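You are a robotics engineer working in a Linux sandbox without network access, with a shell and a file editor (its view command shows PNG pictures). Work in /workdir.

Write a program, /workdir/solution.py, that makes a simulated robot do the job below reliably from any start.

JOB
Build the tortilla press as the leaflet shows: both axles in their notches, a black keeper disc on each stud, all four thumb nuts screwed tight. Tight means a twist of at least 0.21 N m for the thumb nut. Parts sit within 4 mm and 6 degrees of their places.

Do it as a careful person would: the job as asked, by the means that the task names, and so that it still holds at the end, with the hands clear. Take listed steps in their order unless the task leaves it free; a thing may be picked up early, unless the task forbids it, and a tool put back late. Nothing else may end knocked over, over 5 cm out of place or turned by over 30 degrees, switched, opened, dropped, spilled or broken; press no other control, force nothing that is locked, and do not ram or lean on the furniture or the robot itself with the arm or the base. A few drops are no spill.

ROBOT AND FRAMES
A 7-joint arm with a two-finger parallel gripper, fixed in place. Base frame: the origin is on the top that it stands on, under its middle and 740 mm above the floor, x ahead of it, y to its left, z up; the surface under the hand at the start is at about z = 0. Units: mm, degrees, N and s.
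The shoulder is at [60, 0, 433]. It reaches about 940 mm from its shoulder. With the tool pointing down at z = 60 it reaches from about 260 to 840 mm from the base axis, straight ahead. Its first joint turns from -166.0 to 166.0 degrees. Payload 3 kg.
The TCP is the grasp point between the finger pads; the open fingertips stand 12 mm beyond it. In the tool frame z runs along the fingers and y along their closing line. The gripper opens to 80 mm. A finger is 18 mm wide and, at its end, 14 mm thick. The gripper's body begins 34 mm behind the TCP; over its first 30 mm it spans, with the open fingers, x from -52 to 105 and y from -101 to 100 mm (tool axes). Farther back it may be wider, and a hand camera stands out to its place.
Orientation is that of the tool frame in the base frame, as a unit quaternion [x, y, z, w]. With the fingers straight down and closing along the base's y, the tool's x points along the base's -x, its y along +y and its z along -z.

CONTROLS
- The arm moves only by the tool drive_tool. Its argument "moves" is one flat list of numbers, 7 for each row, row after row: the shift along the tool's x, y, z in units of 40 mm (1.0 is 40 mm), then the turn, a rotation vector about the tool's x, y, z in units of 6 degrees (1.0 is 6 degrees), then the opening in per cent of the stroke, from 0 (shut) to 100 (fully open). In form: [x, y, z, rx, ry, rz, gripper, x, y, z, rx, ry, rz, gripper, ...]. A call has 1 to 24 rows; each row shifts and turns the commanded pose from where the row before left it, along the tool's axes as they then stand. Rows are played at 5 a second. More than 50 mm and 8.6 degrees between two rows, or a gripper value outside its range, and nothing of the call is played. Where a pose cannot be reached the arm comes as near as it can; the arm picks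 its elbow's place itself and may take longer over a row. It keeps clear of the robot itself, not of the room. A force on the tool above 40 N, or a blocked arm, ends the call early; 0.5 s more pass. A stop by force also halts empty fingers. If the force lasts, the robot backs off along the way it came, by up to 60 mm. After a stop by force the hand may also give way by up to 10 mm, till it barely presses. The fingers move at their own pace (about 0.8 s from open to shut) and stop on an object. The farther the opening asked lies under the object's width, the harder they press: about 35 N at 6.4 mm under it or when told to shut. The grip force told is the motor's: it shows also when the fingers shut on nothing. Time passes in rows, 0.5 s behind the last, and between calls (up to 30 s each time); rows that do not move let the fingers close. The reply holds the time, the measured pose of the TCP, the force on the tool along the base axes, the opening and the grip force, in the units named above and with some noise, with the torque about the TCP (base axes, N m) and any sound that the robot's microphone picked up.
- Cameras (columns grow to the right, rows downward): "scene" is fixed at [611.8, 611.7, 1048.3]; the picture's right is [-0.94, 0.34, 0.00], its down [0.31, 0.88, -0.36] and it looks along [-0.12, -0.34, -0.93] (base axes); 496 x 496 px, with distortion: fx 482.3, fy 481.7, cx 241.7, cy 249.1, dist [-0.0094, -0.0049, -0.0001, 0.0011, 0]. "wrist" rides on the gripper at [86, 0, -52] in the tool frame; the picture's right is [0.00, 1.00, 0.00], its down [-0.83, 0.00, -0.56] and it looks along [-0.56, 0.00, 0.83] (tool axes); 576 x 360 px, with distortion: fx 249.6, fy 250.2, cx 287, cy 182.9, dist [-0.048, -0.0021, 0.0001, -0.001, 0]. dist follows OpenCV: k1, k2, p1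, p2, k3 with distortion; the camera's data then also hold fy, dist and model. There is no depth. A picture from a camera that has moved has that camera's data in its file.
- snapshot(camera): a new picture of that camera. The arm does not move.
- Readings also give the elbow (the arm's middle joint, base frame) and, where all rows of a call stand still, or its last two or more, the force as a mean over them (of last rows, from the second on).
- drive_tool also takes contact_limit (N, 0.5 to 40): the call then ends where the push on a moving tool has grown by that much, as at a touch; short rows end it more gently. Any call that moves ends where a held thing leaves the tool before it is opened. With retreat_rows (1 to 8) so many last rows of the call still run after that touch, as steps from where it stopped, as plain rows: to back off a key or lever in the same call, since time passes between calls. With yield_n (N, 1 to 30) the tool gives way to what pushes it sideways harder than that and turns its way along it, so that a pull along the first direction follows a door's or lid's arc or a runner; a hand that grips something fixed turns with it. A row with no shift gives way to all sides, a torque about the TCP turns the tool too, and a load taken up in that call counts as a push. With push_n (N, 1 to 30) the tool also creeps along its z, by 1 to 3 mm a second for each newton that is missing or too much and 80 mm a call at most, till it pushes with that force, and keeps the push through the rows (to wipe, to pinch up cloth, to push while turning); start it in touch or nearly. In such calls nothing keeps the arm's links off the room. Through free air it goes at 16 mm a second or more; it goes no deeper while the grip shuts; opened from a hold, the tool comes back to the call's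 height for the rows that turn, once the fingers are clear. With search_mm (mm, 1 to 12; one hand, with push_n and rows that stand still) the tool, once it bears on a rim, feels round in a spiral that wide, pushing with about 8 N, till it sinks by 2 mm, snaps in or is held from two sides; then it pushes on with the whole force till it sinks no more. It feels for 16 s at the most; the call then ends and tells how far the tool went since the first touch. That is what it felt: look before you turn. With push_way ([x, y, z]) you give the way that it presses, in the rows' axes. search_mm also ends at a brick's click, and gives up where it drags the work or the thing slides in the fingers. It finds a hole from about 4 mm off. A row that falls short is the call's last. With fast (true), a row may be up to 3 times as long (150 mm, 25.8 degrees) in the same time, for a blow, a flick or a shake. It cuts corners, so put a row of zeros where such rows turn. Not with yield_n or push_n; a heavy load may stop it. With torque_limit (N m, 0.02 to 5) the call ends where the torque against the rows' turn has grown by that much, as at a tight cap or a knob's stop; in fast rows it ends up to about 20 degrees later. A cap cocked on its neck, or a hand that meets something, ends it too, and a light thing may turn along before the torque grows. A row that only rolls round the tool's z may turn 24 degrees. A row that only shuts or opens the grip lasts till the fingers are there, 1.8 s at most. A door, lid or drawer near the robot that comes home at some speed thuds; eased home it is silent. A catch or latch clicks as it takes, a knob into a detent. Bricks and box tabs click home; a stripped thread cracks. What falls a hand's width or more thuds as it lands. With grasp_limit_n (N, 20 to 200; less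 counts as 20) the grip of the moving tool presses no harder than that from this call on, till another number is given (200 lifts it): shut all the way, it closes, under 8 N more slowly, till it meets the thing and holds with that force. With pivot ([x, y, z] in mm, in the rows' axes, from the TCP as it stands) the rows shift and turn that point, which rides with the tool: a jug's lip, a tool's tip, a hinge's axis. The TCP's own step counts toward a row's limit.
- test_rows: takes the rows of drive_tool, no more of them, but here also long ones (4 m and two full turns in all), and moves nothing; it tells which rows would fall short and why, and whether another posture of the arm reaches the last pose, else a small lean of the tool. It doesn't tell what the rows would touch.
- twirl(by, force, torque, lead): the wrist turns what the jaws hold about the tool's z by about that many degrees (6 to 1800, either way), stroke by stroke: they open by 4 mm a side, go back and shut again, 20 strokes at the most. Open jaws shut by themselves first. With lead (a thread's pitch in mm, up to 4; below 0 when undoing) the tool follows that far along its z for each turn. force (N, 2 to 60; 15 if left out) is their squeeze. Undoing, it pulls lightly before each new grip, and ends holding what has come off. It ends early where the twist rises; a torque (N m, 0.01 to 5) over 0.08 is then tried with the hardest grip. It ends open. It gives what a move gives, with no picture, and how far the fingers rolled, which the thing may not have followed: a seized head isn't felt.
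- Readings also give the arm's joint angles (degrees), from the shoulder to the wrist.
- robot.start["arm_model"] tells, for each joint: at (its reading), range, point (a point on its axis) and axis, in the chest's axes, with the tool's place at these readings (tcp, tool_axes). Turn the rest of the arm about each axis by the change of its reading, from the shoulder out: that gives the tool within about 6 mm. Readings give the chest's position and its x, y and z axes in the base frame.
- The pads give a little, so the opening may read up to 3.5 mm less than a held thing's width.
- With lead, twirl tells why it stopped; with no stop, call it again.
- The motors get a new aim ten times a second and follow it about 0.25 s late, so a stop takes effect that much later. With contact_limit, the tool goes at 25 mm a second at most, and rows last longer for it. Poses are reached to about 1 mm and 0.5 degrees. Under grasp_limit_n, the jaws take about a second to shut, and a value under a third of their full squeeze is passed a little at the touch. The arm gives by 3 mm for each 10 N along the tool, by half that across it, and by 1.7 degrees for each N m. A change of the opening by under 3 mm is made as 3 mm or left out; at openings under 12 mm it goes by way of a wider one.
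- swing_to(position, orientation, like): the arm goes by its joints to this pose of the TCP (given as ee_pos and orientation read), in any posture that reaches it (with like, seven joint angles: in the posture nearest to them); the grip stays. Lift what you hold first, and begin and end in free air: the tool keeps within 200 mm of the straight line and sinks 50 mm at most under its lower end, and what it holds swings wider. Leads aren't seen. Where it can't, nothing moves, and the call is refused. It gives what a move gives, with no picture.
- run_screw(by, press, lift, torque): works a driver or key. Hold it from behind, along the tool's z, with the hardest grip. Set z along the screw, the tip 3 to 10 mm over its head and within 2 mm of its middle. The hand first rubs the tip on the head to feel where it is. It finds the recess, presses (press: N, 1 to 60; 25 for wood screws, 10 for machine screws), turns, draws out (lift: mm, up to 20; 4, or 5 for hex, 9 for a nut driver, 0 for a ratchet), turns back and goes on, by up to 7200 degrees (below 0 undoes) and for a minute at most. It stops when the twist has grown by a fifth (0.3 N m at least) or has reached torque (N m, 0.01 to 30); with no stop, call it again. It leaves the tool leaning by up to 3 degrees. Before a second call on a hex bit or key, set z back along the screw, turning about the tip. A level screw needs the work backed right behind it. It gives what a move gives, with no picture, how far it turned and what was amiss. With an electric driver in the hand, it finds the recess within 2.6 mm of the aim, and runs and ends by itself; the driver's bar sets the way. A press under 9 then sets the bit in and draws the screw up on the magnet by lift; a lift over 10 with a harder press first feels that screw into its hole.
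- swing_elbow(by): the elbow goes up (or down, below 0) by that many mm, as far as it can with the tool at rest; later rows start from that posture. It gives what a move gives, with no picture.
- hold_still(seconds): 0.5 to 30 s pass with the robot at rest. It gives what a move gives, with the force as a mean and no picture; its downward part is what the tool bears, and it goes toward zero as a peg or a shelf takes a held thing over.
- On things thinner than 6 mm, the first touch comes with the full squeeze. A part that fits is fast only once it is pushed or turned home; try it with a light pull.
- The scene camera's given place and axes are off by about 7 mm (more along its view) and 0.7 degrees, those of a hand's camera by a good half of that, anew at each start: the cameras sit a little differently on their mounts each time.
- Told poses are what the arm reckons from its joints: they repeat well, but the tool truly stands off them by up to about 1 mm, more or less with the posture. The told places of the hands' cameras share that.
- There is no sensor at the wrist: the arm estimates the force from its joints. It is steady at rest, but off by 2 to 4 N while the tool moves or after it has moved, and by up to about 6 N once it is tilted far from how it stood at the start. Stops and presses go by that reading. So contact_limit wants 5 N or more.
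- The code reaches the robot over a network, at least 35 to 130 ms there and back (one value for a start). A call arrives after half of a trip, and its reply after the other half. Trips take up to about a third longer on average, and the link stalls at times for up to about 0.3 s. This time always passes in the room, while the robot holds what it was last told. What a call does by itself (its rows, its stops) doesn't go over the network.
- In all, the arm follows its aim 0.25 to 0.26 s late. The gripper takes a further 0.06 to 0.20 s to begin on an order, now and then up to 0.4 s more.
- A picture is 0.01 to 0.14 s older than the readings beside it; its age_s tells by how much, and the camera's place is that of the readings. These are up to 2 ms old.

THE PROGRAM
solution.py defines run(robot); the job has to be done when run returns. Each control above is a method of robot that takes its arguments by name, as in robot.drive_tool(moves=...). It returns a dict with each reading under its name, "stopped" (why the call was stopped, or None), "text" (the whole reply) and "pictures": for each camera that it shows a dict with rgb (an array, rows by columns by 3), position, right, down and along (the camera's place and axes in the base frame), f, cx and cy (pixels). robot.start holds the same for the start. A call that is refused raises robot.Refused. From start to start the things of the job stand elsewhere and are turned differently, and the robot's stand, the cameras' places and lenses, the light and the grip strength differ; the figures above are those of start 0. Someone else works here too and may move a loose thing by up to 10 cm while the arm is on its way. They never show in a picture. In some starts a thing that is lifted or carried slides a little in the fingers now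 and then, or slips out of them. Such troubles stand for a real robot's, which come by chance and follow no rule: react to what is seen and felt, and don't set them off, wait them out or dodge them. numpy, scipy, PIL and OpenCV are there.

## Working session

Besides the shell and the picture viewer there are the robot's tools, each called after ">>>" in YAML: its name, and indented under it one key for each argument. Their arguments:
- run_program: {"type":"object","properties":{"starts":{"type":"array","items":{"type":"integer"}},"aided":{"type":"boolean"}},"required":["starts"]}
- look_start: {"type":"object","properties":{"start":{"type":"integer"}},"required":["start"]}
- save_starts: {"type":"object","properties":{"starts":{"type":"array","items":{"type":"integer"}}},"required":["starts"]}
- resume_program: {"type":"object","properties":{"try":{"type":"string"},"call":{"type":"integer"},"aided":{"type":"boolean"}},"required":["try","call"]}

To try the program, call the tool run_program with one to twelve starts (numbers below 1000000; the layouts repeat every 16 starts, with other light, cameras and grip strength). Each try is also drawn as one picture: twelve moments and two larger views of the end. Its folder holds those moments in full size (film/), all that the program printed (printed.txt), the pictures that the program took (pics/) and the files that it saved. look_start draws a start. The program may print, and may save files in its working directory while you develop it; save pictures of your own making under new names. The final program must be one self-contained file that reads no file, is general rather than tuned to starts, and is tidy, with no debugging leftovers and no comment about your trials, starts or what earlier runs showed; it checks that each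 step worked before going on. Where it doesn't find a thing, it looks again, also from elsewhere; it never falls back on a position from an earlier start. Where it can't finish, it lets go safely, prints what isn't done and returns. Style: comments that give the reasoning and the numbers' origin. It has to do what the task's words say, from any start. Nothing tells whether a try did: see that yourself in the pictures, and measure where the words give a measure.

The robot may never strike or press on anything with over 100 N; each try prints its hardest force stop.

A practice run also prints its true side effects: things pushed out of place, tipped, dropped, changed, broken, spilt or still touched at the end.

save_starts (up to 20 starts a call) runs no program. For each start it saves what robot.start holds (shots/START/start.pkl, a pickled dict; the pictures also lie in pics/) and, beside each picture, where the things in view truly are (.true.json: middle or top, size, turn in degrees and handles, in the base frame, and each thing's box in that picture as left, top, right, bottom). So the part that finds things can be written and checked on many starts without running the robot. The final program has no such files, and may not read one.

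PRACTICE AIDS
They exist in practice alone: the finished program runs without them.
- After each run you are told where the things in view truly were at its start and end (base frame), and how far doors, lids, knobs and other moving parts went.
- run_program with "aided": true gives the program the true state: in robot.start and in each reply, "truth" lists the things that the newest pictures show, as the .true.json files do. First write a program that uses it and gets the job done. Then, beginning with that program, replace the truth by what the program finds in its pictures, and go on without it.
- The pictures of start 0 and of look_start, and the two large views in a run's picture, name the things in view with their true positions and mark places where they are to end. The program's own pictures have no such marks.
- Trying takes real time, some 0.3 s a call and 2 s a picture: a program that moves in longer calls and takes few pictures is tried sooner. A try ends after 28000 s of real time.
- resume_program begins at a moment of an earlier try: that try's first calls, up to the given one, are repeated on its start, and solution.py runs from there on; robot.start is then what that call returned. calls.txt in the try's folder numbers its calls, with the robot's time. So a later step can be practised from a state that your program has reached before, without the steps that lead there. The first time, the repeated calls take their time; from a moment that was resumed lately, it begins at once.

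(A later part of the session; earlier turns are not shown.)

>>> run_program:
  starts: [64,65,66,68,69,70,71,72,74,76,77,78]

```text
start 64: the program ran to its end; ended at 686 s after 362 calls; force stops 0; side effects: none; picture: runs/025_start64/film.png
truly, at the start (base frame, mm): press base middle [525.0, 264.0, 59.0], turned -178.0 degrees; hinge yoke middle [825.0, 145.0, 17.0], turned -89.0 degrees; top plate middle [822.0, 305.0, 26.0], turned -179.0 degrees; lever post middle [314.0, 144.0, 36.0], turned -180.0 degrees; lever post middle [312.0, 275.0, 36.0], turned -66.0 degrees; press lever middle [120.0, 278.0, 15.0], turned -90.0 degrees; keeper disc middle [589.0, 125.0, 5.0], turned -22.0 degrees; keeper disc middle [236.0, 254.0, 9.0], turned 7.0 degrees; keeper disc middle [539.0, 431.0, 5.0], turned -152.0 degrees; keeper disc middle [250.0, 318.0, 9.0], turned 180.0 degrees; thumb nut middle [277.0, 397.0, 12.0], turned 47.0 degrees; thumb nut middle [195.0, 344.0, 12.0], turned 160.0 degrees; thumb nut middle [182.0, 462.0, 8.0], turned -38.0 degrees; thumb nut middle [180.0, 281.0, 12.0], turned 180.0 degrees; tortilla press leaflet middle [514.0, -19.0, 133.0], turned 179.0 degrees; small parts tray middle [220.0, 276.0, 5.0], turned -180.0 degrees
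truly, at the end (base frame, mm): press base middle [525.0, 264.0, 59.0], turned -178.0 degrees; hinge yoke middle [628.0, 267.0, 49.0], turned 2.0 degrees; top plate middle [542.0, 264.0, 58.0], turned -178.0 degrees; lever post middle [422.0, 224.0, 64.0], turned -179.0 degrees; lever post middle [420.0, 297.0, 64.0], turned 2.0 degrees; press lever middle [518.0, 264.0, 91.0], turned -178.0 degrees; keeper disc middle [423.0, 217.0, 101.0], turned 159.0 degrees; keeper disc middle [420.0, 304.0, 101.0], turned 100.0 degrees; keeper disc middle [626.0, 334.0, 67.0], turned 1.0 degrees; keeper disc middle [631.0, 202.0, 67.0], turned 167.0 degrees; thumb nut middle [277.0, 397.0, 12.0], turned 47.0 degrees; thumb nut middle [627.0, 333.0, 86.0], turned -169.0 degrees; thumb nut middle [182.0, 462.0, 8.0], turned -38.0 degrees; thumb nut middle [180.0, 281.0, 12.0], turned 180.0 degrees; large parts tray middle [823.0, 260.0, 5.0], turned -179.0 degrees; tortilla press leaflet middle [514.0, -19.0, 133.0], turned 179.0 degrees
    the post slipped out of the fingers
    the post does not sit in its place
reached the end
drops {'post': 2}

start 65: the program ran to its end; ended at 1057 s after 499 calls; force stops 1, the hardest at 40 N; side effects: tp lever was dropped, not set down; tp post1 was dropped, not set down; tp plate was dropped, not set down; picture: runs/025_start65/film.png
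truly, at the start (base frame, mm): press base middle [521.0, 381.0, 59.0], turned 179.0 degrees; hinge yoke middle [840.0, 261.0, 17.0], turned -90.0 degrees; top plate middle [786.0, 412.0, 26.0], turned 99.0 degrees; lever post middle [481.0, 241.0, 32.0], turned -99.0 degrees; lever post middle [295.0, 281.0, 36.0], turned 45.0 degrees; press lever middle [120.0, 378.0, 15.0], turned -90.0 degrees; keeper disc middle [442.0, 527.0, 5.0], turned -130.0 degrees; keeper disc middle [250.0, 346.0, 9.0], turned -180.0 degrees; keeper disc middle [23.0, 449.0, 5.0], turned -150.0 degrees; keeper disc middle [263.0, 414.0, 9.0], turned 57.0 degrees; thumb nut middle [595.0, 524.0, 8.0], turned -53.0 degrees; thumb nut middle [514.0, 543.0, 8.0], turned -78.0 degrees; thumb nut middle [288.0, 552.0, 8.0], turned -77.0 degrees; thumb nut middle [180.0, 381.0, 12.0], turned -180.0 degrees; small parts tray middle [220.0, 376.0, 5.0], turned -180.0 degrees
truly, at the end (base frame, mm): press base middle [520.0, 381.0, 59.0], turned 179.0 degrees; hinge yoke middle [624.0, 379.0, 49.0], turned -1.0 degrees; top plate middle [537.0, 380.0, 58.0], turned 179.0 degrees; lever post middle [415.0, 346.0, 64.0], turned 179.0 degrees; lever post middle [417.0, 420.0, 64.0], turned -1.0 degrees; press lever middle [512.0, 380.0, 91.0], turned 178.0 degrees; keeper disc middle [415.0, 339.0, 101.0], turned -161.0 degrees; keeper disc middle [625.0, 444.0, 67.0], turned -150.0 degrees; keeper disc middle [417.0, 427.0, 101.0], turned -61.0 degrees; keeper disc middle [622.0, 312.0, 67.0], turned 70.0 degrees; thumb nut middle [595.0, 524.0, 8.0], turned -53.0 degrees; thumb nut middle [523.0, 545.0, 8.0], turned -78.0 degrees; thumb nut middle [288.0, 552.0, 8.0], turned -77.0 degrees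; thumb nut middle [626.0, 444.0, 86.0], turned -152.0 degrees; large parts tray middle [839.0, 376.0, 5.0], turned -180.0 degrees; tortilla press leaflet middle [559.0, 57.0, 133.0], turned 172.0 degrees
    the arm did not get there (stopped in row 4: the force on the tool passed its limit at 40 N (the readings 
    the plate is not where it was
    the plate slipped out of the fingers
    the post slipped out of the fingers
    the post is not where it was
    the lever slipped out of the fingers
    from near by, the lever calls for another grasp
reached the end
drops {'plate': 1, 'post': 2, 'lever': 1}

start 66: the program ran to its end; ended at 889 s after 446 calls; force stops 0; side effects: none; picture: runs/025_start66/film.png
truly, at the start (base frame, mm): press base middle [529.0, 271.0, 59.0], turned -177.0 degrees; hinge yoke middle [854.0, 155.0, 17.0], turned -93.0 degrees; top plate middle [863.0, 315.0, 26.0], turned 177.0 degrees; lever post middle [510.0, 123.0, 32.0], turned 90.0 degrees; lever post middle [4.0, 354.0, 32.0], turned -166.0 degrees; press lever middle [120.0, 278.0, 15.0], turned -90.0 degrees; keeper disc middle [339.0, 293.0, 9.0], turned 63.0 degrees; keeper disc middle [250.0, 246.0, 9.0], turned 180.0 degrees; keeper disc middle [340.0, 364.0, 9.0], turned -53.0 degrees; keeper disc middle [250.0, 318.0, 9.0], turned 180.0 degrees; thumb nut middle [338.0, 463.0, 8.0], turned -31.0 degrees; thumb nut middle [454.0, 425.0, 8.0], turned 53.0 degrees; thumb nut middle [377.0, 98.0, 8.0], turned -168.0 degrees; thumb nut middle [180.0, 281.0, 12.0], turned 180.0 degrees; tortilla press leaflet middle [493.0, -49.0, 133.0], turned 175.0 degrees
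truly, at the end (base frame, mm): press base middle [529.0, 272.0, 59.0], turned -177.0 degrees; hinge yoke middle [632.0, 277.0, 49.0], turned -177.0 degrees; top plate middle [546.0, 274.0, 58.0], turned -177.0 degrees; lever post middle [427.0, 230.0, 64.0], turned -177.0 degrees; lever post middle [424.0, 303.0, 64.0], turned 3.0 degrees; press lever middle [521.0, 272.0, 91.0], turned -177.0 degrees; keeper disc middle [423.0, 311.0, 101.0], turned 158.0 degrees; keeper disc middle [629.0, 343.0, 67.0], turned -147.0 degrees; keeper disc middle [428.0, 223.0, 101.0], turned 41.0 degrees; keeper disc middle [635.0, 211.0, 67.0], turned 78.0 degrees; thumb nut middle [630.0, 342.0, 86.0], turned -35.0 degrees; thumb nut middle [454.0, 425.0, 8.0], turned 53.0 degrees; thumb nut middle [377.0, 98.0, 8.0], turned -168.0 degrees; thumb nut middle [142.0, 334.0, 12.0], turned -82.0 degrees; large parts tray middle [857.0, 269.0, 5.0], turned 177.0 degrees
    the post does not sit in its place
    the lever does not sit in its place
    the disc slipped out of the fingers
    the nut slipped out of the fingers
reached the end
drops {'disc': 1, 'nut': 1}

start 68: the program ran to its end; ended at 915 s after 429 calls; force stops 0; side effects: none; picture: runs/025_start68/film.png
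truly, at the start (base frame, mm): press base middle [485.0, 335.0, 59.0], turned -179.0 degrees; hinge yoke middle [790.0, 211.0, 17.0], turned -90.0 degrees; top plate middle [790.0, 371.0, 26.0], turned 180.0 degrees; lever post middle [277.0, 105.0, 32.0], turned -44.0 degrees; lever post middle [246.0, 204.0, 36.0], turned 128.0 degrees; press lever middle [70.0, 328.0, 15.0], turned -90.0 degrees; keeper disc middle [276.0, 326.0, 9.0], turned -149.0 degrees; keeper disc middle [192.0, 304.0, 9.0], turned 127.0 degrees; keeper disc middle [427.0, 180.0, 5.0], turned 82.0 degrees; keeper disc middle [200.0, 368.0, 9.0], turned 180.0 degrees; thumb nut middle [341.0, 270.0, 8.0], turned 2.0 degrees; thumb nut middle [192.0, 473.0, 12.0], turned -160.0 degrees; thumb nut middle [246.0, 512.0, 8.0], turned -85.0 degrees; thumb nut middle [130.0, 331.0, 12.0], turned 180.0 degrees; tortilla press leaflet middle [531.0, 34.0, 133.0], turned 179.0 degrees
truly, at the end (base frame, mm): press base middle [485.0, 335.0, 59.0], turned -179.0 degrees; hinge yoke middle [588.0, 338.0, 49.0], turned -179.0 degrees; top plate middle [501.0, 336.0, 58.0], turned -179.0 degrees; lever post middle [381.0, 297.0, 64.0], turned -179.0 degrees; lever post middle [380.0, 370.0, 64.0], turned 1.0 degrees; press lever middle [477.0, 335.0, 91.0], turned -179.0 degrees; keeper disc middle [587.0, 404.0, 67.0], turned -44.0 degrees; keeper disc middle [380.0, 378.0, 101.0], turned -105.0 degrees; keeper disc middle [382.0, 290.0, 101.0], turned 93.0 degrees; keeper disc middle [589.0, 272.0, 67.0], turned -133.0 degrees; thumb nut middle [341.0, 270.0, 8.0], turned 2.0 degrees; thumb nut middle [192.0, 473.0, 12.0], turned -160.0 degrees; thumb nut middle [587.0, 403.0, 86.0], turned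 -98.0 degrees; thumb nut middle [290.0, 413.0, 12.0], turned -166.0 degrees; large parts tray middle [790.0, 326.0, 5.0], turned -180.0 degrees; tortilla press leaflet middle [535.0, 34.0, 133.0], turned 179.0 degrees
    the post slipped out of the fingers
    the lever is not where it was
    the disc slipped out of the fingers
    the fingers did not get round the disc
    the nut slipped out of the fingers
reached the end
drops {'post': 2, 'disc': 2, 'nut': 1}

start 69: the program ran to its end; ended at 711 s after 348 calls; force stops 0; side effects: none; picture: runs/025_start69/film.png
truly, at the start (base frame, mm): press base middle [524.0, 278.0, 59.0], turned 179.0 degrees; hinge yoke middle [837.0, 153.0, 17.0], turned -89.0 degrees; top plate middle [859.0, 318.0, 26.0], turned -128.0 degrees; lever post middle [313.0, 195.0, 36.0], turned 60.0 degrees; lever post middle [220.0, 171.0, 36.0], turned -90.0 degrees; press lever middle [120.0, 278.0, 15.0], turned -90.0 degrees; keeper disc middle [511.0, 119.0, 5.0], turned -71.0 degrees; keeper disc middle [250.0, 246.0, 9.0], turned -180.0 degrees; keeper disc middle [498.0, 433.0, 5.0], turned -50.0 degrees; keeper disc middle [250.0, 318.0, 9.0], turned -180.0 degrees; thumb nut middle [627.0, 425.0, 8.0], turned 179.0 degrees; thumb nut middle [413.0, 443.0, 8.0], turned -38.0 degrees; thumb nut middle [323.0, 270.0, 12.0], turned -166.0 degrees; thumb nut middle [180.0, 281.0, 12.0], turned -180.0 degrees; small parts tray middle [220.0, 276.0, 5.0], turned -180.0 degrees
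truly, at the end (base frame, mm): press base middle [524.0, 278.0, 59.0], turned 179.0 degrees; hinge yoke middle [627.0, 277.0, 49.0], turned -1.0 degrees; top plate middle [541.0, 278.0, 58.0], turned 179.0 degrees; lever post middle [421.0, 317.0, 64.0], turned -1.0 degrees; press lever middle [516.0, 279.0, 91.0], turned 179.0 degrees; keeper disc middle [628.0, 342.0, 67.0], turned -151.0 degrees; keeper disc middle [420.0, 324.0, 101.0], turned -21.0 degrees; keeper disc middle [626.0, 211.0, 67.0], turned -62.0 degrees; thumb nut middle [627.0, 425.0, 8.0], turned 179.0 degrees; thumb nut middle [413.0, 443.0, 8.0], turned -38.0 degrees; thumb nut middle [324.0, 271.0, 12.0], turned -165.0 degrees; thumb nut middle [629.0, 342.0, 86.0], turned 43.0 degrees; large parts tray middle [835.0, 268.0, 5.0], turned -179.0 degrees; tortilla press leaflet middle [540.0, -46.0, 133.0], turned -177.0 degrees
    the plate is not where it was
    the plate slipped out of the fingers
    the disc slipped out of the fingers
    the nut slipped out of the fingers
reached the end
drops {'plate': 1, 'disc': 1, 'nut': 1}

start 70: the program ran to its end; ended at 1357 s after 399 calls; force stops 0; side effects: none; picture: runs/025_start70/film.png
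truly, at the start (base frame, mm): press base middle [480.0, 314.0, 59.0], turned -174.0 degrees; hinge yoke middle [798.0, 207.0, 17.0], turned -88.0 degrees; top plate middle [814.0, 371.0, 26.0], turned -122.0 degrees; lever post middle [226.0, 438.0, 36.0], turned 22.0 degrees; lever post middle [254.0, 271.0, 36.0], turned -8.0 degrees; press lever middle [70.0, 328.0, 15.0], turned -90.0 degrees; keeper disc middle [371.0, 474.0, 5.0], turned -23.0 degrees; keeper disc middle [200.0, 296.0, 9.0], turned 180.0 degrees; keeper disc middle [146.0, 418.0, 9.0], turned -176.0 degrees; keeper disc middle [200.0, 368.0, 9.0], turned 180.0 degrees; thumb nut middle [194.0, 217.0, 12.0], turned 129.0 degrees; thumb nut middle [433.0, 490.0, 8.0], turned 80.0 degrees; thumb nut middle [234.0, 515.0, 8.0], turned 6.0 degrees; thumb nut middle [130.0, 331.0, 12.0], turned 180.0 degrees; tortilla press leaflet middle [495.0, 5.0, 133.0], turned -174.0 degrees; large parts tray middle [794.0, 322.0, 5.0], turned -178.0 degrees
truly, at the end (base frame, mm): press base middle [480.0, 314.0, 59.0], turned -174.0 degrees; hinge yoke middle [671.0, 327.0, 17.0], turned -175.0 degrees; top plate middle [813.0, 308.0, 26.0], turned -90.0 degrees; lever post middle [226.0, 438.0, 36.0], turned 22.0 degrees; lever post middle [254.0, 271.0, 36.0], turned -8.0 degrees; press lever middle [70.0, 328.0, 15.0], turned -90.0 degrees; keeper disc middle [380.0, 475.0, 5.0], turned -23.0 degrees; keeper disc middle [200.0, 296.0, 9.0], turned 180.0 degrees; keeper disc middle [146.0, 418.0, 9.0], turned -176.0 degrees; keeper disc middle [200.0, 368.0, 9.0], turned 180.0 degrees; thumb nut middle [194.0, 217.0, 12.0], turned 129.0 degrees; thumb nut middle [433.0, 490.0, 8.0], turned 80.0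 degrees; thumb nut middle [234.0, 515.0, 8.0], turned 6.0 degrees; thumb nut middle [130.0, 331.0, 12.0], turned 180.0 degrees
    the yoke slipped out of the fingers
    the yoke could not be brought within good reach
    the plate slipped out of the fingers
    the arm did not get there (None)
GAVE UP the hinge yoke could not be put in place
drops {'yoke': 1, 'plate': 1}

start 71: the program ran to its end; ended at 429 s after 256 calls; force stops 0; side effects: none; picture: runs/025_start71/film.png
truly, at the start (base frame, mm): press base middle [376.0, -430.0, 59.0], turned 90.0 degrees; hinge yoke middle [272.0, -729.0, 17.0], turned 174.0 degrees; top plate middle [428.0, -747.0, 26.0], turned 169.0 degrees; lever post middle [242.0, -215.0, 36.0], turned -114.0 degrees; lever post middle [334.0, -248.0, 36.0], turned -73.0 degrees; press lever middle [367.0, -24.0, 15.0], turned -179.0 degrees; keeper disc middle [562.0, -260.0, 5.0], turned 6.0 degrees; keeper disc middle [336.0, -154.0, 9.0], turned 91.0 degrees; keeper disc middle [531.0, -387.0, 5.0], turned 45.0 degrees; keeper disc middle [408.0, -154.0, 9.0], turned 91.0 degrees; thumb nut middle [239.0, -409.0, 8.0], turned 146.0 degrees; thumb nut middle [551.0, -482.0, 8.0], turned 81.0 degrees; thumb nut middle [549.0, -120.0, 8.0], turned -155.0 degrees; thumb nut middle [371.0, -84.0, 12.0], turned 91.0 degrees; tortilla press leaflet middle [90.0, -389.0, 133.0], turned 90.0 degrees; large parts tray middle [387.0, -741.0, 5.0], turned 84.0 degrees
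truly, at the end (base frame, mm): press base middle [376.0, -430.0, 59.0], turned 90.0 degrees; hinge yoke middle [375.0, -533.0, 49.0], turned 90.0 degrees; top plate middle [375.0, -447.0, 58.0], turned 90.0 degrees; lever post middle [309.0, -607.0, 39.0], turned -17.0 degrees; lever post middle [413.0, -327.0, 64.0], turned -90.0 degrees; press lever middle [367.0, -24.0, 15.0], turned -179.0 degrees; keeper disc middle [562.0, -260.0, 5.0], turned 6.0 degrees; keeper disc middle [336.0, -154.0, 9.0], turned 91.0 degrees; keeper disc middle [542.0, -389.0, 5.0], turned 45.0 degrees; keeper disc middle [408.0, -154.0, 9.0], turned 91.0 degrees; thumb nut middle [239.0, -409.0, 8.0], turned 146.0 degrees; thumb nut middle [551.0, -482.0, 8.0], turned 81.0 degrees; thumb nut middle [549.0, -120.0, 8.0], turned -155.0 degrees; thumb nut middle [371.0, -84.0, 12.0], turned 91.0 degrees; large parts tray middle [387.0, -741.0, 5.0], turned 84.0 degrees; tortilla press leaflet middle [38.0, -391.0, 133.0], turned 80.0 degrees
    the post slipped out of the fingers
    the arm did not get there (None)
GAVE UP the lever post 2 could not be put in place
drops {'post': 1}

start 72: the program ran to its end; ended at 946 s after 280 calls; force stops 0; side effects: none; picture: runs/025_start72/film.png
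truly, at the start (base frame, mm): press base middle [519.0, 334.0, 59.0], turned 86.0 degrees; hinge yoke middle [780.0, 190.0, 17.0], turned 96.0 degrees; top plate middle [802.0, 365.0, 26.0], turned 180.0 degrees; lever post middle [375.0, 425.0, 32.0], turned 40.0 degrees; lever post middle [222.0, 220.0, 36.0], turned -26.0 degrees; press lever middle [70.0, 328.0, 15.0], turned -90.0 degrees; keeper disc middle [365.0, 315.0, 5.0], turned 122.0 degrees; keeper disc middle [200.0, 296.0, 9.0], turned -180.0 degrees; keeper disc middle [281.0, 324.0, 9.0], turned -150.0 degrees; keeper disc middle [200.0, 368.0, 9.0], turned -180.0 degrees; thumb nut middle [-42.0, 406.0, 8.0], turned 153.0 degrees; thumb nut middle [400.0, 515.0, 8.0], turned 109.0 degrees; thumb nut middle [179.0, 507.0, 8.0], turned 52.0 degrees; thumb nut middle [130.0, 331.0, 12.0], turned -180.0 degrees; tortilla press leaflet middle [454.0, 14.0, 133.0], turned -178.0 degrees; large parts tray middle [802.0, 320.0, 5.0], turned 180.0 degrees
truly, at the end (base frame, mm): press base middle [519.0, 334.0, 59.0], turned 86.0 degrees; hinge yoke middle [511.0, 231.0, 49.0], turned 86.0 degrees; top plate middle [518.0, 317.0, 58.0], turned 86.0 degrees; lever post middle [462.0, 504.0, 16.0], turned -59.0 degrees; lever post middle [563.0, 435.0, 64.0], turned -94.0 degrees; press lever middle [70.0, 328.0, 15.0], turned -90.0 degrees; keeper disc middle [365.0, 315.0, 5.0], turned 122.0 degrees; keeper disc middle [200.0, 296.0, 9.0], turned -180.0 degrees; keeper disc middle [281.0, 324.0, 9.0], turned -150.0 degrees; keeper disc middle [200.0, 368.0, 9.0], turned -180.0 degrees; thumb nut middle [-42.0, 406.0, 8.0], turned 153.0 degrees; thumb nut middle [399.0, 518.0, 8.0], turned 110.0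 degrees; thumb nut middle [179.0, 507.0, 8.0], turned 52.0 degrees; thumb nut middle [130.0, 331.0, 12.0], turned -180.0 degrees
    the plate slipped out of the fingers
    the post slipped out of the fingers
    there is no room for the fingers at the post
GAVE UP the lever post 2 could not be put in place
drops {'plate': 1, 'post': 1}

start 74: the program ran to its end; ended at 1651 s after 609 calls; force stops 0; side effects: tp keeper0 on the floor; picture: runs/025_start74/film.png
truly, at the start (base frame, mm): press base middle [537.0, 394.0, 59.0], turned 176.0 degrees; hinge yoke middle [854.0, 252.0, 17.0], turned -91.0 degrees; top plate middle [801.0, 386.0, 26.0], turned 88.0 degrees; lever post middle [334.0, 437.0, 36.0], turned -92.0 degrees; lever post middle [280.0, 162.0, 32.0], turned 87.0 degrees; press lever middle [120.0, 378.0, 15.0], turned -90.0 degrees; keeper disc middle [228.0, 513.0, 9.0], turned 81.0 degrees; keeper disc middle [271.0, 343.0, 9.0], turned 86.0 degrees; keeper disc middle [557.0, 247.0, 5.0], turned -47.0 degrees; keeper disc middle [250.0, 418.0, 9.0], turned 180.0 degrees; thumb nut middle [465.0, 244.0, 8.0], turned 147.0 degrees; thumb nut middle [277.0, 570.0, 8.0], turned -83.0 degrees; thumb nut middle [459.0, 533.0, 8.0], turned 151.0 degrees; thumb nut middle [195.0, 409.0, 12.0], turned -175.0 degrees; small parts tray middle [220.0, 376.0, 5.0], turned -180.0 degrees
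truly, at the end (base frame, mm): press base middle [536.0, 394.0, 59.0], turned 176.0 degrees; hinge yoke middle [640.0, 387.0, 49.0], turned 176.0 degrees; top plate middle [554.0, 393.0, 58.0], turned 176.0 degrees; lever post middle [435.0, 438.0, 64.0], turned -4.0 degrees; lever post middle [430.0, 364.0, 64.0], turned 176.0 degrees; press lever middle [528.0, 394.0, 91.0], turned 177.0 degrees; keeper disc middle [250.0, 680.0, -735.0], turned 43.0 degrees; keeper disc middle [645.0, 453.0, 67.0], turned 112.0 degrees; keeper disc middle [435.0, 444.0, 101.0], turned -51.0 degrees; keeper disc middle [636.0, 322.0, 67.0], turned -79.0 degrees; thumb nut middle [465.0, 244.0, 8.0], turned 147.0 degrees; thumb nut middle [274.0, 571.0, 8.0], turned -88.0 degrees; thumb nut middle [459.0, 533.0, 8.0], turned 151.0 degrees; thumb nut middle [197.0, 410.0, 12.0], turned -175.0 degrees; small parts tray middle [221.0, 390.0, 5.0], turned 179.0 degrees
    the plate slipped out of the fingers
    the plate is not where it was
    the post slipped out of the fingers
    the disc slipped out of the fingers
    there is no disc in sight
GAVE UP the keeper disc on tall stud 2 could not be put in place
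drops {'plate': 1, 'post': 1}

start 76: the program ran to its end; ended at 815 s after 405 calls; force stops 0; side effects: none; picture: runs/025_start76/film.png
truly, at the start (base frame, mm): press base middle [493.0, 332.0, 59.0], turned -179.0 degrees; hinge yoke middle [517.0, 186.0, 13.0], turned -103.0 degrees; top plate middle [825.0, 357.0, 26.0], turned 93.0 degrees; lever post middle [272.0, 217.0, 36.0], turned 38.0 degrees; lever post middle [-36.0, 274.0, 32.0], turned -95.0 degrees; press lever middle [70.0, 328.0, 15.0], turned -90.0 degrees; keeper disc middle [386.0, 185.0, 5.0], turned 27.0 degrees; keeper disc middle [200.0, 296.0, 9.0], turned -180.0 degrees; keeper disc middle [549.0, 472.0, 5.0], turned 70.0 degrees; keeper disc middle [212.0, 373.0, 9.0], turned -103.0 degrees; thumb nut middle [99.0, 520.0, 8.0], turned -91.0 degrees; thumb nut middle [436.0, 464.0, 8.0], turned 49.0 degrees; thumb nut middle [282.0, 409.0, 12.0], turned -6.0 degrees; thumb nut middle [130.0, 331.0, 12.0], turned 180.0 degrees; small parts tray middle [170.0, 326.0, 5.0], turned -180.0 degrees
truly, at the end (base frame, mm): press base middle [493.0, 331.0, 59.0], turned -179.0 degrees; hinge yoke middle [597.0, 334.0, 49.0], turned -179.0 degrees; top plate middle [510.0, 332.0, 58.0], turned -179.0 degrees; lever post middle [388.0, 366.0, 64.0], turned 1.0 degrees; lever post middle [390.0, 293.0, 64.0], turned -179.0 degrees; press lever middle [486.0, 331.0, 91.0], turned -179.0 degrees; keeper disc middle [390.0, 285.0, 101.0], turned 59.0 degrees; keeper disc middle [599.0, 269.0, 67.0], turned -103.0 degrees; keeper disc middle [389.0, 372.0, 101.0], turned 72.0 degrees; keeper disc middle [595.0, 400.0, 67.0], turned -162.0 degrees; thumb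 nut middle [99.0, 520.0, 8.0], turned -91.0 degrees; thumb nut middle [436.0, 464.0, 8.0], turned 49.0 degrees; thumb nut middle [282.0, 409.0, 12.0], turned -6.0 degrees; thumb nut middle [596.0, 400.0, 86.0], turned 111.0 degrees; large parts tray middle [800.0, 321.0, 5.0], turned -178.0 degrees; tortilla press leaflet middle [436.0, 28.0, 133.0], turned -180.0 degrees
    the post slipped out of the fingers
    the nut slipped out of the fingers
reached the end
drops {'post': 2, 'nut': 1}

start 77: the program ran to its end; ended at 1460 s after 716 calls; force stops 0; side effects: none; picture: runs/025_start77/film.png
truly, at the start (base frame, mm): press base middle [431.0, 337.0, 59.0], turned -175.0 degrees; hinge yoke middle [792.0, 226.0, 17.0], turned -108.0 degrees; top plate middle [785.0, 362.0, 26.0], turned -178.0 degrees; lever post middle [234.0, 359.0, 36.0], turned -95.0 degrees; lever post middle [219.0, 438.0, 36.0], turned 119.0 degrees; press lever middle [19.0, 318.0, 15.0], turned -90.0 degrees; keeper disc middle [235.0, 237.0, 9.0], turned -37.0 degrees; keeper disc middle [150.0, 286.0, 9.0], turned -180.0 degrees; keeper disc middle [410.0, 481.0, 5.0], turned -124.0 degrees; keeper disc middle [149.0, 358.0, 9.0], turned -180.0 degrees; thumb nut middle [326.0, 493.0, 8.0], turned -33.0 degrees; thumb nut middle [420.0, 196.0, 8.0], turned 76.0 degrees; thumb nut middle [116.0, 455.0, 12.0], turned 168.0 degrees; thumb nut middle [79.0, 321.0, 12.0], turned -180.0 degrees; small parts tray middle [119.0, 316.0, 5.0], turned -180.0 degrees
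truly, at the end (base frame, mm): press base middle [430.0, 336.0, 59.0], turned -175.0 degrees; hinge yoke middle [533.0, 345.0, 49.0], turned -175.0 degrees; top plate middle [447.0, 338.0, 58.0], turned -175.0 degrees; lever post middle [246.0, 279.0, 23.0], turned 0.0 degrees; lever post middle [323.0, 364.0, 64.0], turned 5.0 degrees; press lever middle [19.0, 318.0, 15.0], turned -90.0 degrees; keeper disc middle [218.0, 193.0, 9.0], turned 6.0 degrees; keeper disc middle [150.0, 286.0, 9.0], turned -180.0 degrees; keeper disc middle [410.0, 481.0, 5.0], turned -124.0 degrees; keeper disc middle [149.0, 358.0, 9.0], turned -180.0 degrees; thumb nut middle [326.0, 493.0, 8.0], turned -33.0 degrees; thumb nut middle [420.0, 196.0, 8.0], turned 76.0 degrees; thumb nut middle [116.0, 455.0, 12.0], turned 168.0 degrees; thumb nut middle [79.0, 321.0, 12.0], turned -180.0 degrees; large parts tray middle [787.0, 318.0, 5.0], turned -178.0 degrees
    the plate slipped out of the fingers
    the post slipped out of the fingers
    there is no room for the fingers at the post
GAVE UP the lever post 2 could not be put in place
drops {'plate': 1, 'post': 1}

start 78: the program ran to its end; ended at 1316 s after 602 calls; force stops 0; side effects: none; picture: runs/025_start78/film.png
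truly, at the start (base frame, mm): press base middle [627.0, -187.0, 59.0], turned -135.0 degrees; hinge yoke middle [717.0, -500.0, 17.0], turned -133.0 degrees; top plate middle [826.0, -382.0, 26.0], turned 137.0 degrees; lever post middle [306.0, -107.0, 36.0], turned 28.0 degrees; lever post middle [270.0, -34.0, 36.0], turned -135.0 degrees; press lever middle [274.0, 112.0, 15.0], turned -135.0 degrees; keeper disc middle [589.0, -5.0, 5.0], turned 168.0 degrees; keeper disc middle [344.0, -2.0, 9.0], turned 135.0 degrees; keeper disc middle [435.0, -147.0, 5.0], turned 89.0 degrees; keeper disc middle [409.0, 22.0, 9.0], turned -177.0 degrees; thumb nut middle [388.0, -202.0, 8.0], turned 19.0 degrees; thumb nut middle [486.0, 40.0, 12.0], turned -54.0 degrees; thumb nut middle [508.0, 150.0, 8.0], turned -120.0 degrees; thumb nut middle [319.0, 72.0, 12.0], turned 135.0 degrees; small parts tray middle [344.0, 40.0, 5.0], turned 135.0 degrees
truly, at the end (base frame, mm): press base middle [627.0, -187.0, 59.0], turned -135.0 degrees; hinge yoke middle [701.0, -114.0, 49.0], turned 45.0 degrees; top plate middle [640.0, -175.0, 58.0], turned -135.0 degrees; lever post middle [528.0, -235.0, 64.0], turned 45.0 degrees; lever post middle [581.0, -287.0, 64.0], turned -135.0 degrees; press lever middle [623.0, -193.0, 91.0], turned -135.0 degrees; keeper disc middle [523.0, -230.0, 101.0], turned -147.0 degrees; keeper disc middle [748.0, -161.0, 67.0], turned -74.0 degrees; keeper disc middle [586.0, -292.0, 101.0], turned -60.0 degrees; keeper disc middle [654.0, -68.0, 67.0], turned -28.0 degrees; thumb nut middle [654.0, -67.0, 86.0], turned 169.0 degrees; thumb nut middle [491.0, 35.0, 12.0], turned -54.0 degrees; thumb nut middle [508.0, 150.0, 8.0],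 turned -120.0 degrees; thumb nut middle [372.0, 123.0, 12.0], turned 152.0 degrees; small parts tray middle [347.0, 37.0, 5.0], turned 135.0 degrees
    the yoke is not where it was
    the plate slipped out of the fingers
    the post slipped out of the fingers
    the nut slipped out of the fingers
    from near by, the nut calls for another grasp
    the nut is not where it was
reached the end
drops {'plate': 1, 'post': 1, 'nut': 1}
```

```bash
cd /workdir/runs; cut -c1-230 025_start65/debug.txt | grep -v "^  grip\|^  base\|^  gap\|^  lowered\|^  placed" | head -70
```

```text
  untangled [49.0, 12.0, 1.0, 110.0, 0.0, 57.0, 100.0]
  untangled [28.0, 13.0, 2.0, 110.0, 16.0, 61.0, -108.0]
  untangled [65.0, -38.0, 1.0, 162.0, 1.0, 56.0, -1.0]
  searched [220.0, 375.0, 0.0] 0 {'yoke': 1}
  searched [521.0, 382.0, 0.0] 0 {'yoke': 1}
  searched [220.0, 375.0, 0.0] 1 {'yoke': 1}
  searched [521.0, 382.0, 0.0] 1 {'yoke': 1}
  searched [521.0, 382.0, 0.0] 0 {'yoke': 1}
  searched [201.0, 386.0, 0.0] 0 {'yoke': 1}
  searched [361.0, 384.0, 0.0] 0 {'yoke': 1}
  searched [198.0, 226.0, 0.0] 0 {'yoke': 1}
  searched [518.0, 222.0, 0.0] 0 {'yoke': 1}
  untangled [25.0, -9.0, 0.0, 137.0, -0.0, 52.0, 0.0]
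  searched [681.0, 379.0, 0.0] 0 {'yoke': 1}
  searched [523.0, 542.0, 0.0] 0 {'yoke': 1}
  searched [203.0, 546.0, 0.0] 0 {'yoke': 1}
  searched [41.0, 388.0, 0.0] 0 {'yoke': 1}
  untangled [94.0, -31.0, -1.0, 157.0, -1.0, 54.0, 1.0]
  searched [358.0, 224.0, 0.0] 0 {'yoke': 1}
  searched [363.0, 544.0, 0.0] 0 {'yoke': 1}
  searched [678.0, 220.0, 0.0] 0 {}
  SLIDE nut [513.9 543.2  -0. ]
  slide nut 10 0 30.0
  plan nut cost 0.0 open 0 [0.0, 0.0, 27.0, 0.0, 0.0, 75.0] [0.0, 0.0, -0.0] tilt 0
  take [514.0, 542.8, -0.0] 0.1 score 0.76 last 0.59 tilt 0.0
  hunt nut [524.0, 543.0, -0.0] [([523.0, 545.0, 7.0], [0.01, 0.03, 1.0], 0.86, 254, 0.91), ([523.0, 545.0, 7.0], [0.03, 0.01, 1.0], 0.86, 254, 0.91), ([523.0, 545.0, 7.0], [0.02, -0.02, 1.0], 0.85, 254, 0.91)]
[94] [94] hinge yoke
[94]   plan yoke cost 8.2 open 63 [0.0, 58.0, 22.0, 0.0, 0.0, 0.0] [0.0, 0.0, 0.0] tilt 0
  take [840.4, 261.9, 3.4] 90.1 score 0.93 last 0.91 tilt 0.3
  stop stopped in row 4: the force on the tool passed its limit at 40 N (the readings are from after the st 52.8
    the arm did not get there (stopped in row 4: the force on the tool passed its limit at 40 N (the readings are from after the stop); the commanded pose is now the measured one)
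[105]   grip [-0.9, -0.2, -0.2, 1.0, -0.2, 0.8] 0.80 2 52.8
  stop stopped in row 14: the force on the tool changed by as much as was asked; the commanded pose now lie 52.8
  refound [-0.0, 0.0, -0.3, -0.0, -0.0, 179.9] 0.92
  plan yoke cost 21.2 open 63 [0.0, 58.0, 22.0, 0.0, 0.0, 180.0] [0.0, 0.0, 0.0] tilt 0
  untangled [76.0, -0.0, -36.0, 127.0, -0.0, 54.0, 0.0]
  take [333.7, 430.2, 3.8] 0.4 score 0.83 last 0.89 tilt 0.0
[132]   stop stopped in row 12: the force on the tool changed by as much as was asked; the commanded pose now lie 52.8
[136]   base [-0.1, -0.1, -0.4, -0.0, -0.0, -0.1] 0.87 0.87
[138] top plate
[138]   plan plate cost 12.2 open 36 [8.0, 0.0, 36.0, -24.0, -24.0, -88.0] [0.0, -0.0, 0.0] tilt 31
  untangled [30.0, 20.0, 0.0, 100.0, -1.0, 61.0, 32.0]
    the plate is not where it was
[142]   plan plate cost 12.4 open 36 [8.0, 12.0, 36.0, -16.0, -16.0, -89.0] [0.0, 0.0, 0.0] tilt 20
  take [786.4, 412.0, 3.1] 98.8 score 0.72 last 0.71 tilt 0.7
  INJECTED plate
  stop the held thing left the tool 0.0
    the plate slipped out of the fingers
[153]   hunt plate [768.0, 411.0, 168.0] [([765.0, 410.0, 29.0], [0.02, 0.04, 1.0], 0.76, 1025, 0.46)]
  plan plate cost 10.0 open 38 [8.0, 0.0, 38.0, -16.0, -16.0, -89.0] [-5.0, -0.0, -0.0] tilt 19
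  take [765.1, 409.3, 6.2] 103.6 score 0.68 last 0.69 tilt 1.8
[176]   stop stopped in row 24: the force on the tool changed by as much as was asked; the commanded pose now lie 26.0
[179]   base [-0.0, -0.4, -0.2, -0.1, 0.0, 0.1] 0.73 0.73
[181] lever post 1
[181]   plan post cost 3.3 open 42 [0.0, 2.0, 57.0, 0.0, 0.0, 90.0] [0.0, 0.0, 0.0] tilt 0
  untangled [35.0, 7.0, 1.0, 121.0, 23.0, 43.0, -69.0]
  take [295.6, 281.1, 4.0] 45.3 score 0.90 last 0.88 tilt 0.0
  INJECTED post
  stop the held thing left the tool 0.0
    the post slipped out of the fingers
[192]   hunt post [295.0, 281.0, 51.0] [([295.0, 282.0, 35.0], [0.0, 0.0, 1.0], 0.85, 548, 0.83), ([295.0, 282.0, 35.0], [0.0, 0.0, 1.0], 0.85, 548, 0.83), ([295.0, 282.0, 35.0], [0.0, -0.01, -1.0], 0.8, 363, 0.82)]
  plan post cost 3.3 open 42 [0.0, 2.0, 57.0, 0.0, 0.0, 90.0] [0.0, 0.0, 0.0] tilt 0
  take [295.3, 282.0, 3.9] 45.3 score 0.82 last 0.88 tilt 0.0
  INJECTED post
  stop the held thing left the tool 0.0
    the post slipped out of the fingers
[210]   hunt post [399.0, 400.0, 189.0] [([300.0, 373.0, 27.0], [-0.98, -0.01, -0.22], 0.64, 463, 0.67), ([299.0, 370.0, 19.0], [1.0, -0.01, -0.02], 0.63, 411, 0.69), ([301.0, 374.0, 27.0], [0.98, -0.03, -0.22], 0.61, 501, 0.68)]
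  plan post cost 120.6 open 56 [-11.0, 0.0, 7.0, -133.0, 0.0, 122.0] [0.0, 0.0, 0.0] tilt 7
    the post is not where it was
[220]   hunt post [292.0, 404.0, 34.0] [([300.0, 371.0, 19.0], [1.0, -0.01, 0.01], 0.67, 460, 0.75), ([300.0, 371.0, 19.0], [1.0, -0.01, 0.01], 0.66, 460, 0.75), ([300.0, 370.0, 20.0], [1.0, 0.01, -0.01], 0.65, 410, 0.75)]
```

```bash
cd /workdir/runs; cut -c1-200 025_start71/debug.txt | grep -v "^  base\|^  gap\|^  placed" | sed -n '/post 2/,$p' | head -30; echo ======; cut -c1-250 025_start72/debug.txt | grep -v "^  base\|^  gap\|^  placed" | sed -n '/post 2/,$p' | head -14
```

```text
[117] lever post 2
[117]   plan post cost 13.3 open 51 [0.0, 2.0, 57.0, 0.0, 0.0, -90.0] [0.0, 0.0, 20.0] tilt 0
  untangled [-41.0, -8.0, -2.0, 136.0, -0.0, 52.0, 48.0]
  take [243.0, -214.7, 3.9] -113.9 score 0.71 last 0.75 tilt 0.0
  grip [2.3, 0.1, 0.2, -0.4, -0.6, 0.1] 0.67 2 31.9
  INJECTED post
  stop the held thing left the tool 0.0
    the post slipped out of the fingers
[131]   hunt post [317.0, -300.0, 189.0] [([304.0, -237.0, 22.0], [-1.0, 0.02, -0.08], 0.67, 396, 0.82), ([304.0, -237.0, 22.0], [1.0, 0.01, 0.08], 0.65, 391, 0.81)]
  plan post cost 18.5 open 56 [0.0, 0.0, 57.0, 0.0, -65.0, 0.0] [0.0, -0.0, 0.0] tilt 30
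  take [302.9, -268.8, 25.1] 87.4 score 0.56 last 0.63 tilt 85.1
  grip [-0.2, 0.0, -1.3, -0.3, -1.0, 0.6] 0.76 2 45.8
    the arm did not get there (None)
[151]   grip [-0.4, 0.2, 0.6, 0.3, -0.2, -0.3] 0.65 2 45.8
    the arm did not get there (None)
[156]   grip [-0.1, -0.2, -0.0, -0.2, 0.1, 0.2] 0.73 2 45.8
    the arm did not get there (None)
[161]   grip [-0.1, -0.1, 0.2, -0.1, 0.1, 0.0] 0.77 2 45.8
    the arm did not get there (None)
[166]   grip [0.1, 0.1, -0.1, 0.1, 0.0, -0.1] 0.74 2 45.8
    the arm did not get there (None)
[171]   grip [-0.0, -0.0, 0.1, -0.0, -0.0, 0.0] 0.78 2 45.8
    the arm did not get there (None)
[176]   grip [0.0, 0.0, -0.1, 0.0, 0.0, -0.1] 0.76 2 45.8
    the arm did not get there (None)
[181]   grip [0.0, -0.0, -0.0, -0.0, 0.0, 0.0] 0.78 2 45.8
    the arm did not get there (None)
[186]   grip [-0.1, 0.0, 0.2, 0.2, -0.2, -0.3] 0.76 2 45.7
  untangled [-111.0, 45.0, 46.0, 87.0, -164.0, -33.0, 79.0]
    the arm did not get there (None)
======
[153] lever post 2
[153]     there is no room for the fingers at the post
[153]   untangled [39.0, 30.0, 2.0, 82.0, 8.0, 71.0, -118.0]
  winding 1 42
  hunt post [494.0, 502.0, 16.0] [([462.0, 505.0, 15.0], [-1.0, 0.01, -0.03], 0.83, 499, 0.72), ([462.0, 505.0, 15.0], [-1.0, 0.01, -0.03], 0.83, 499, 0.72), ([462.0, 505.0, 15.0], [-1.0, 0.01, -0.03], 0.83, 499, 0.72)]
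    there is no room for the fingers at the post
[163]   winding 0 25
  hunt post [494.0, 502.0, 16.0] [([462.0, 505.0, 15.0], [-1.0, 0.01, -0.03], 0.8, 483, 0.75), ([462.0, 505.0, 15.0], [-1.0, 0.01, -0.03], 0.79, 483, 0.75), ([462.0, 505.0, 15.0], [-1.0, 0.01, -0.03], 0.79, 483, 0.75)]
    there is no room for the fingers at the post
[172]   hunt post [494.0, 502.0, 16.0] [([462.0, 505.0, 16.0], [-1.0, 0.01, -0.03], 0.82, 482, 0.75), ([462.0, 505.0, 16.0], [1.0, -0.01, -0.03], 0.75, 489, 0.75), ([462.0, 505.0, 16.0], [1.0, 0.0, -0.01], 0.8, 296, 0.76)]
    there is no room for the fingers at the post
[180]   winding 0 46
  hunt post [494.0, 502.0, 16.0] [([463.0, 505.0, 16.0], [1.0, 0.01, -0.0], 0.79, 334, 0.75), ([462.0, 504.0, 16.0], [-1.0, 0.02, 0.03], 0.72, 490, 0.75), ([463.0, 505.0, 16.0], [-1.0, -0.01, -0.01], 0.67, 339, 0.74)]
    there is no room for the fingers at the post
```

```bash
cd /workdir/runs; ls 025_start65; grep -l "dropped" */printed.txt */*.txt 2>/dev/null | sort -u | head; cut -c1-200 025_start65/debug.txt | grep -v "^  grip\|^  base\|^  gap\|^  placed" | sed -n '/^\[220\]/,$p' | head -48 | cut -c1-150; grep -n -i "thud\|sound" 025_start65/calls.txt | head
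```

```text
calls.txt
debug.txt
film
film.png
log.pkl
pics
printed.txt
solution.py
states.pkl
[220]   hunt post [292.0, 404.0, 34.0] [([300.0, 371.0, 19.0], [1.0, -0.01, 0.01], 0.67, 460, 0.75), ([300.0, 371.0, 19.0], [1.0, -0.01, 0.01], 0.66, 
  plan post cost 43.8 open 56 [11.0, 0.0, 19.0, 0.0, 75.0, 0.0] [0.0, 0.0, 0.0] tilt 15
  take [292.6, 401.7, 19.3] 103.5 score 0.66 last 0.73 tilt 89.8
  stop stopped in row 13: the force on the tool changed by as much as was asked; the commanded pose now lie 45.8
  lowered [-0.3, -0.3, -0.7, -0.1, 0.1, -0.3] h 0.1 [0.5, -0.5, 1.1]
  hunt post [199.0, 480.0, 8.0] [([199.0, 481.0, 35.0], [-0.01, 0.0, 1.0], 0.91, 498, 0.82), ([199.0, 481.0, 35.0], [-0.01, 0.0, 1.0], 0.91, 495, 0.82
  plan post cost 3.3 open 42 [0.0, 2.0, 57.0, 0.0, 0.0, 90.0] [0.0, 0.0, 0.0] tilt 0
  take [199.1, 481.1, 4.0] 90.2 score 0.83 last 0.81 tilt 0.0
[262]   stop stopped in row 18: the force on the tool changed by as much as was asked; the commanded pose now lie 32.0
  lowered [0.4, 0.7, -5.3, 0.1, 0.1, -0.3] h 5.3 [-0.7, 1.5, 1.1]
  rocked [0.1, 0.2, -1.5, -0.0, 0.1, -0.0] [-0.3, -1.1, 4.9]
[267]   base [0.2, 0.2, 0.9, 0.0, -0.1, 0.1] 0.64 0.61
[269] lever post 2
[269]   plan post cost 3.7 open 42 [0.0, 2.0, 57.0, 0.0, 0.0, -90.0] [0.0, 0.0, 0.0] tilt 0
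  take [481.3, 241.0, 0.0] -98.4 score 0.83 last 0.85 tilt 0.0
[288]   stop stopped in row 17: the force on the tool changed by as much as was asked; the commanded pose now lie 32.0
  lowered [0.0, 0.4, -4.5, -0.2, 0.2, -0.1] h 4.5 [-0.8, 0.3, 1.4]
  rocked [0.1, 0.6, -0.9, 0.1, 0.1, -0.1] [0.9, 1.5, 0.5]
[293]   base [0.7, 0.4, 0.7, -0.0, -0.1, 0.1] 0.80 0.80
[295] press lever
[295]   plan lever cost 1.0 open 35 [30.0, 0.0, 14.0, 0.0, 0.0, 180.0] [0.0, 0.0, 0.0] tilt 0
  take [120.2, 377.8, 4.0] -89.7 score 0.80 last 0.83 tilt 0.0
  INJECTED lever
  stop the held thing left the tool 0.0
    the lever slipped out of the fingers
[307]   hunt lever [333.0, 425.0, 171.0] [([332.0, 442.0, 20.0], [-0.04, 0.14, 0.99], 0.8, 664, 0.8), ([333.0, 442.0, 20.0], [0.04, -0.15, 0.99], 0.72
  plan lever cost 6.4 open 35 [30.0, 0.0, 14.0, 0.0, 0.0, 180.0] [0.0, 0.0, 0.0] tilt 8
    from near by, the lever calls for another grasp
[317]   plan lever cost 21.6 open 35 [25.0, 0.0, 19.0, 0.0, 35.0, 0.0] [0.0, -0.0, 0.0] tilt 37
  take [333.1, 442.1, 7.5] -133.6 score 0.79 last 0.78 tilt 2.9
  lowered [-1.4, -0.0, 2.0, -0.3, 0.1, 0.0] h -2.5 [-0.4, 1.6, 5.1]
  untangled [13.0, 1.0, 53.0, 125.0, 5.0, 57.0, -121.0]
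  hunt lever [198.0, 479.0, 2.0] [([198.0, 479.0, 15.0], [-0.0, 0.03, 1.0], 0.79, 664, 0.8), ([198.0, 479.0, 15.0], [-0.0, 0.03, 1.0], 0.79, 664, 0.8)
  plan lever cost 2.3 open 35 [30.0, 0.0, 14.0, 0.0, 0.0, 180.0] [0.0, 0.0, 0.0] tilt 2
  untangled [66.0, 3.0, 9.0, 123.0, -1.0, 55.0, -190.0]
  take [197.9, 478.2, 3.7] -180.0 score 0.82 last 0.83 tilt 3.2
  stop stopped in row 11: the force on the tool changed by as much as was asked; the commanded pose now lie 34.8
  lowered [0.5, -1.5, 1.8, 0.0, 0.6, 0.1] h -1.8 [-1.5, 0.1, 2.3]
  untangled [59.0, -38.0, 1.0, 162.0, 0.0, 57.0, -9.0]
  hunt lever [223.0, 288.0, 2.0] [([223.0, 287.0, 15.0], [-0.0, -0.02, 1.0], 0.78, 612, 0.83), ([223.0, 287.0, 15.0], [-0.0, -0.02, 1.0], 0.78, 612, 0
  plan lever cost 7.3 open 35 [30.0, 0.0, 14.0, 0.0, 0.0, 180.0] [0.0, 0.0, 0.0] tilt 0
  take [222.0, 287.3, 4.0] 0.5 score 0.59 last 0.52 tilt 0.0
[388]   lowered [-0.6, -0.3, 1.4, 0.1, -0.4, 0.1] h -1.4 [0.2, 0.3, 3.5]
[392]   base [0.4, -0.0, 0.1, 0.0, 0.1, 0.2] 0.63 0.63
[394] keeper disc on short stud 1
[394]   plan disc cost 4.0 open 50 [0.0, 0.0, 13.0, 0.0, 0.0, 60.0] [0.0, 0.0, 0.0] tilt 0
  untangled [42.0, 6.0, 0.0, 118.0, -1.0, 55.0, 44.0]
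  take [248.5, 344.1, 4.0] -0.8 score 0.72 last 0.78 tilt 0.0
```

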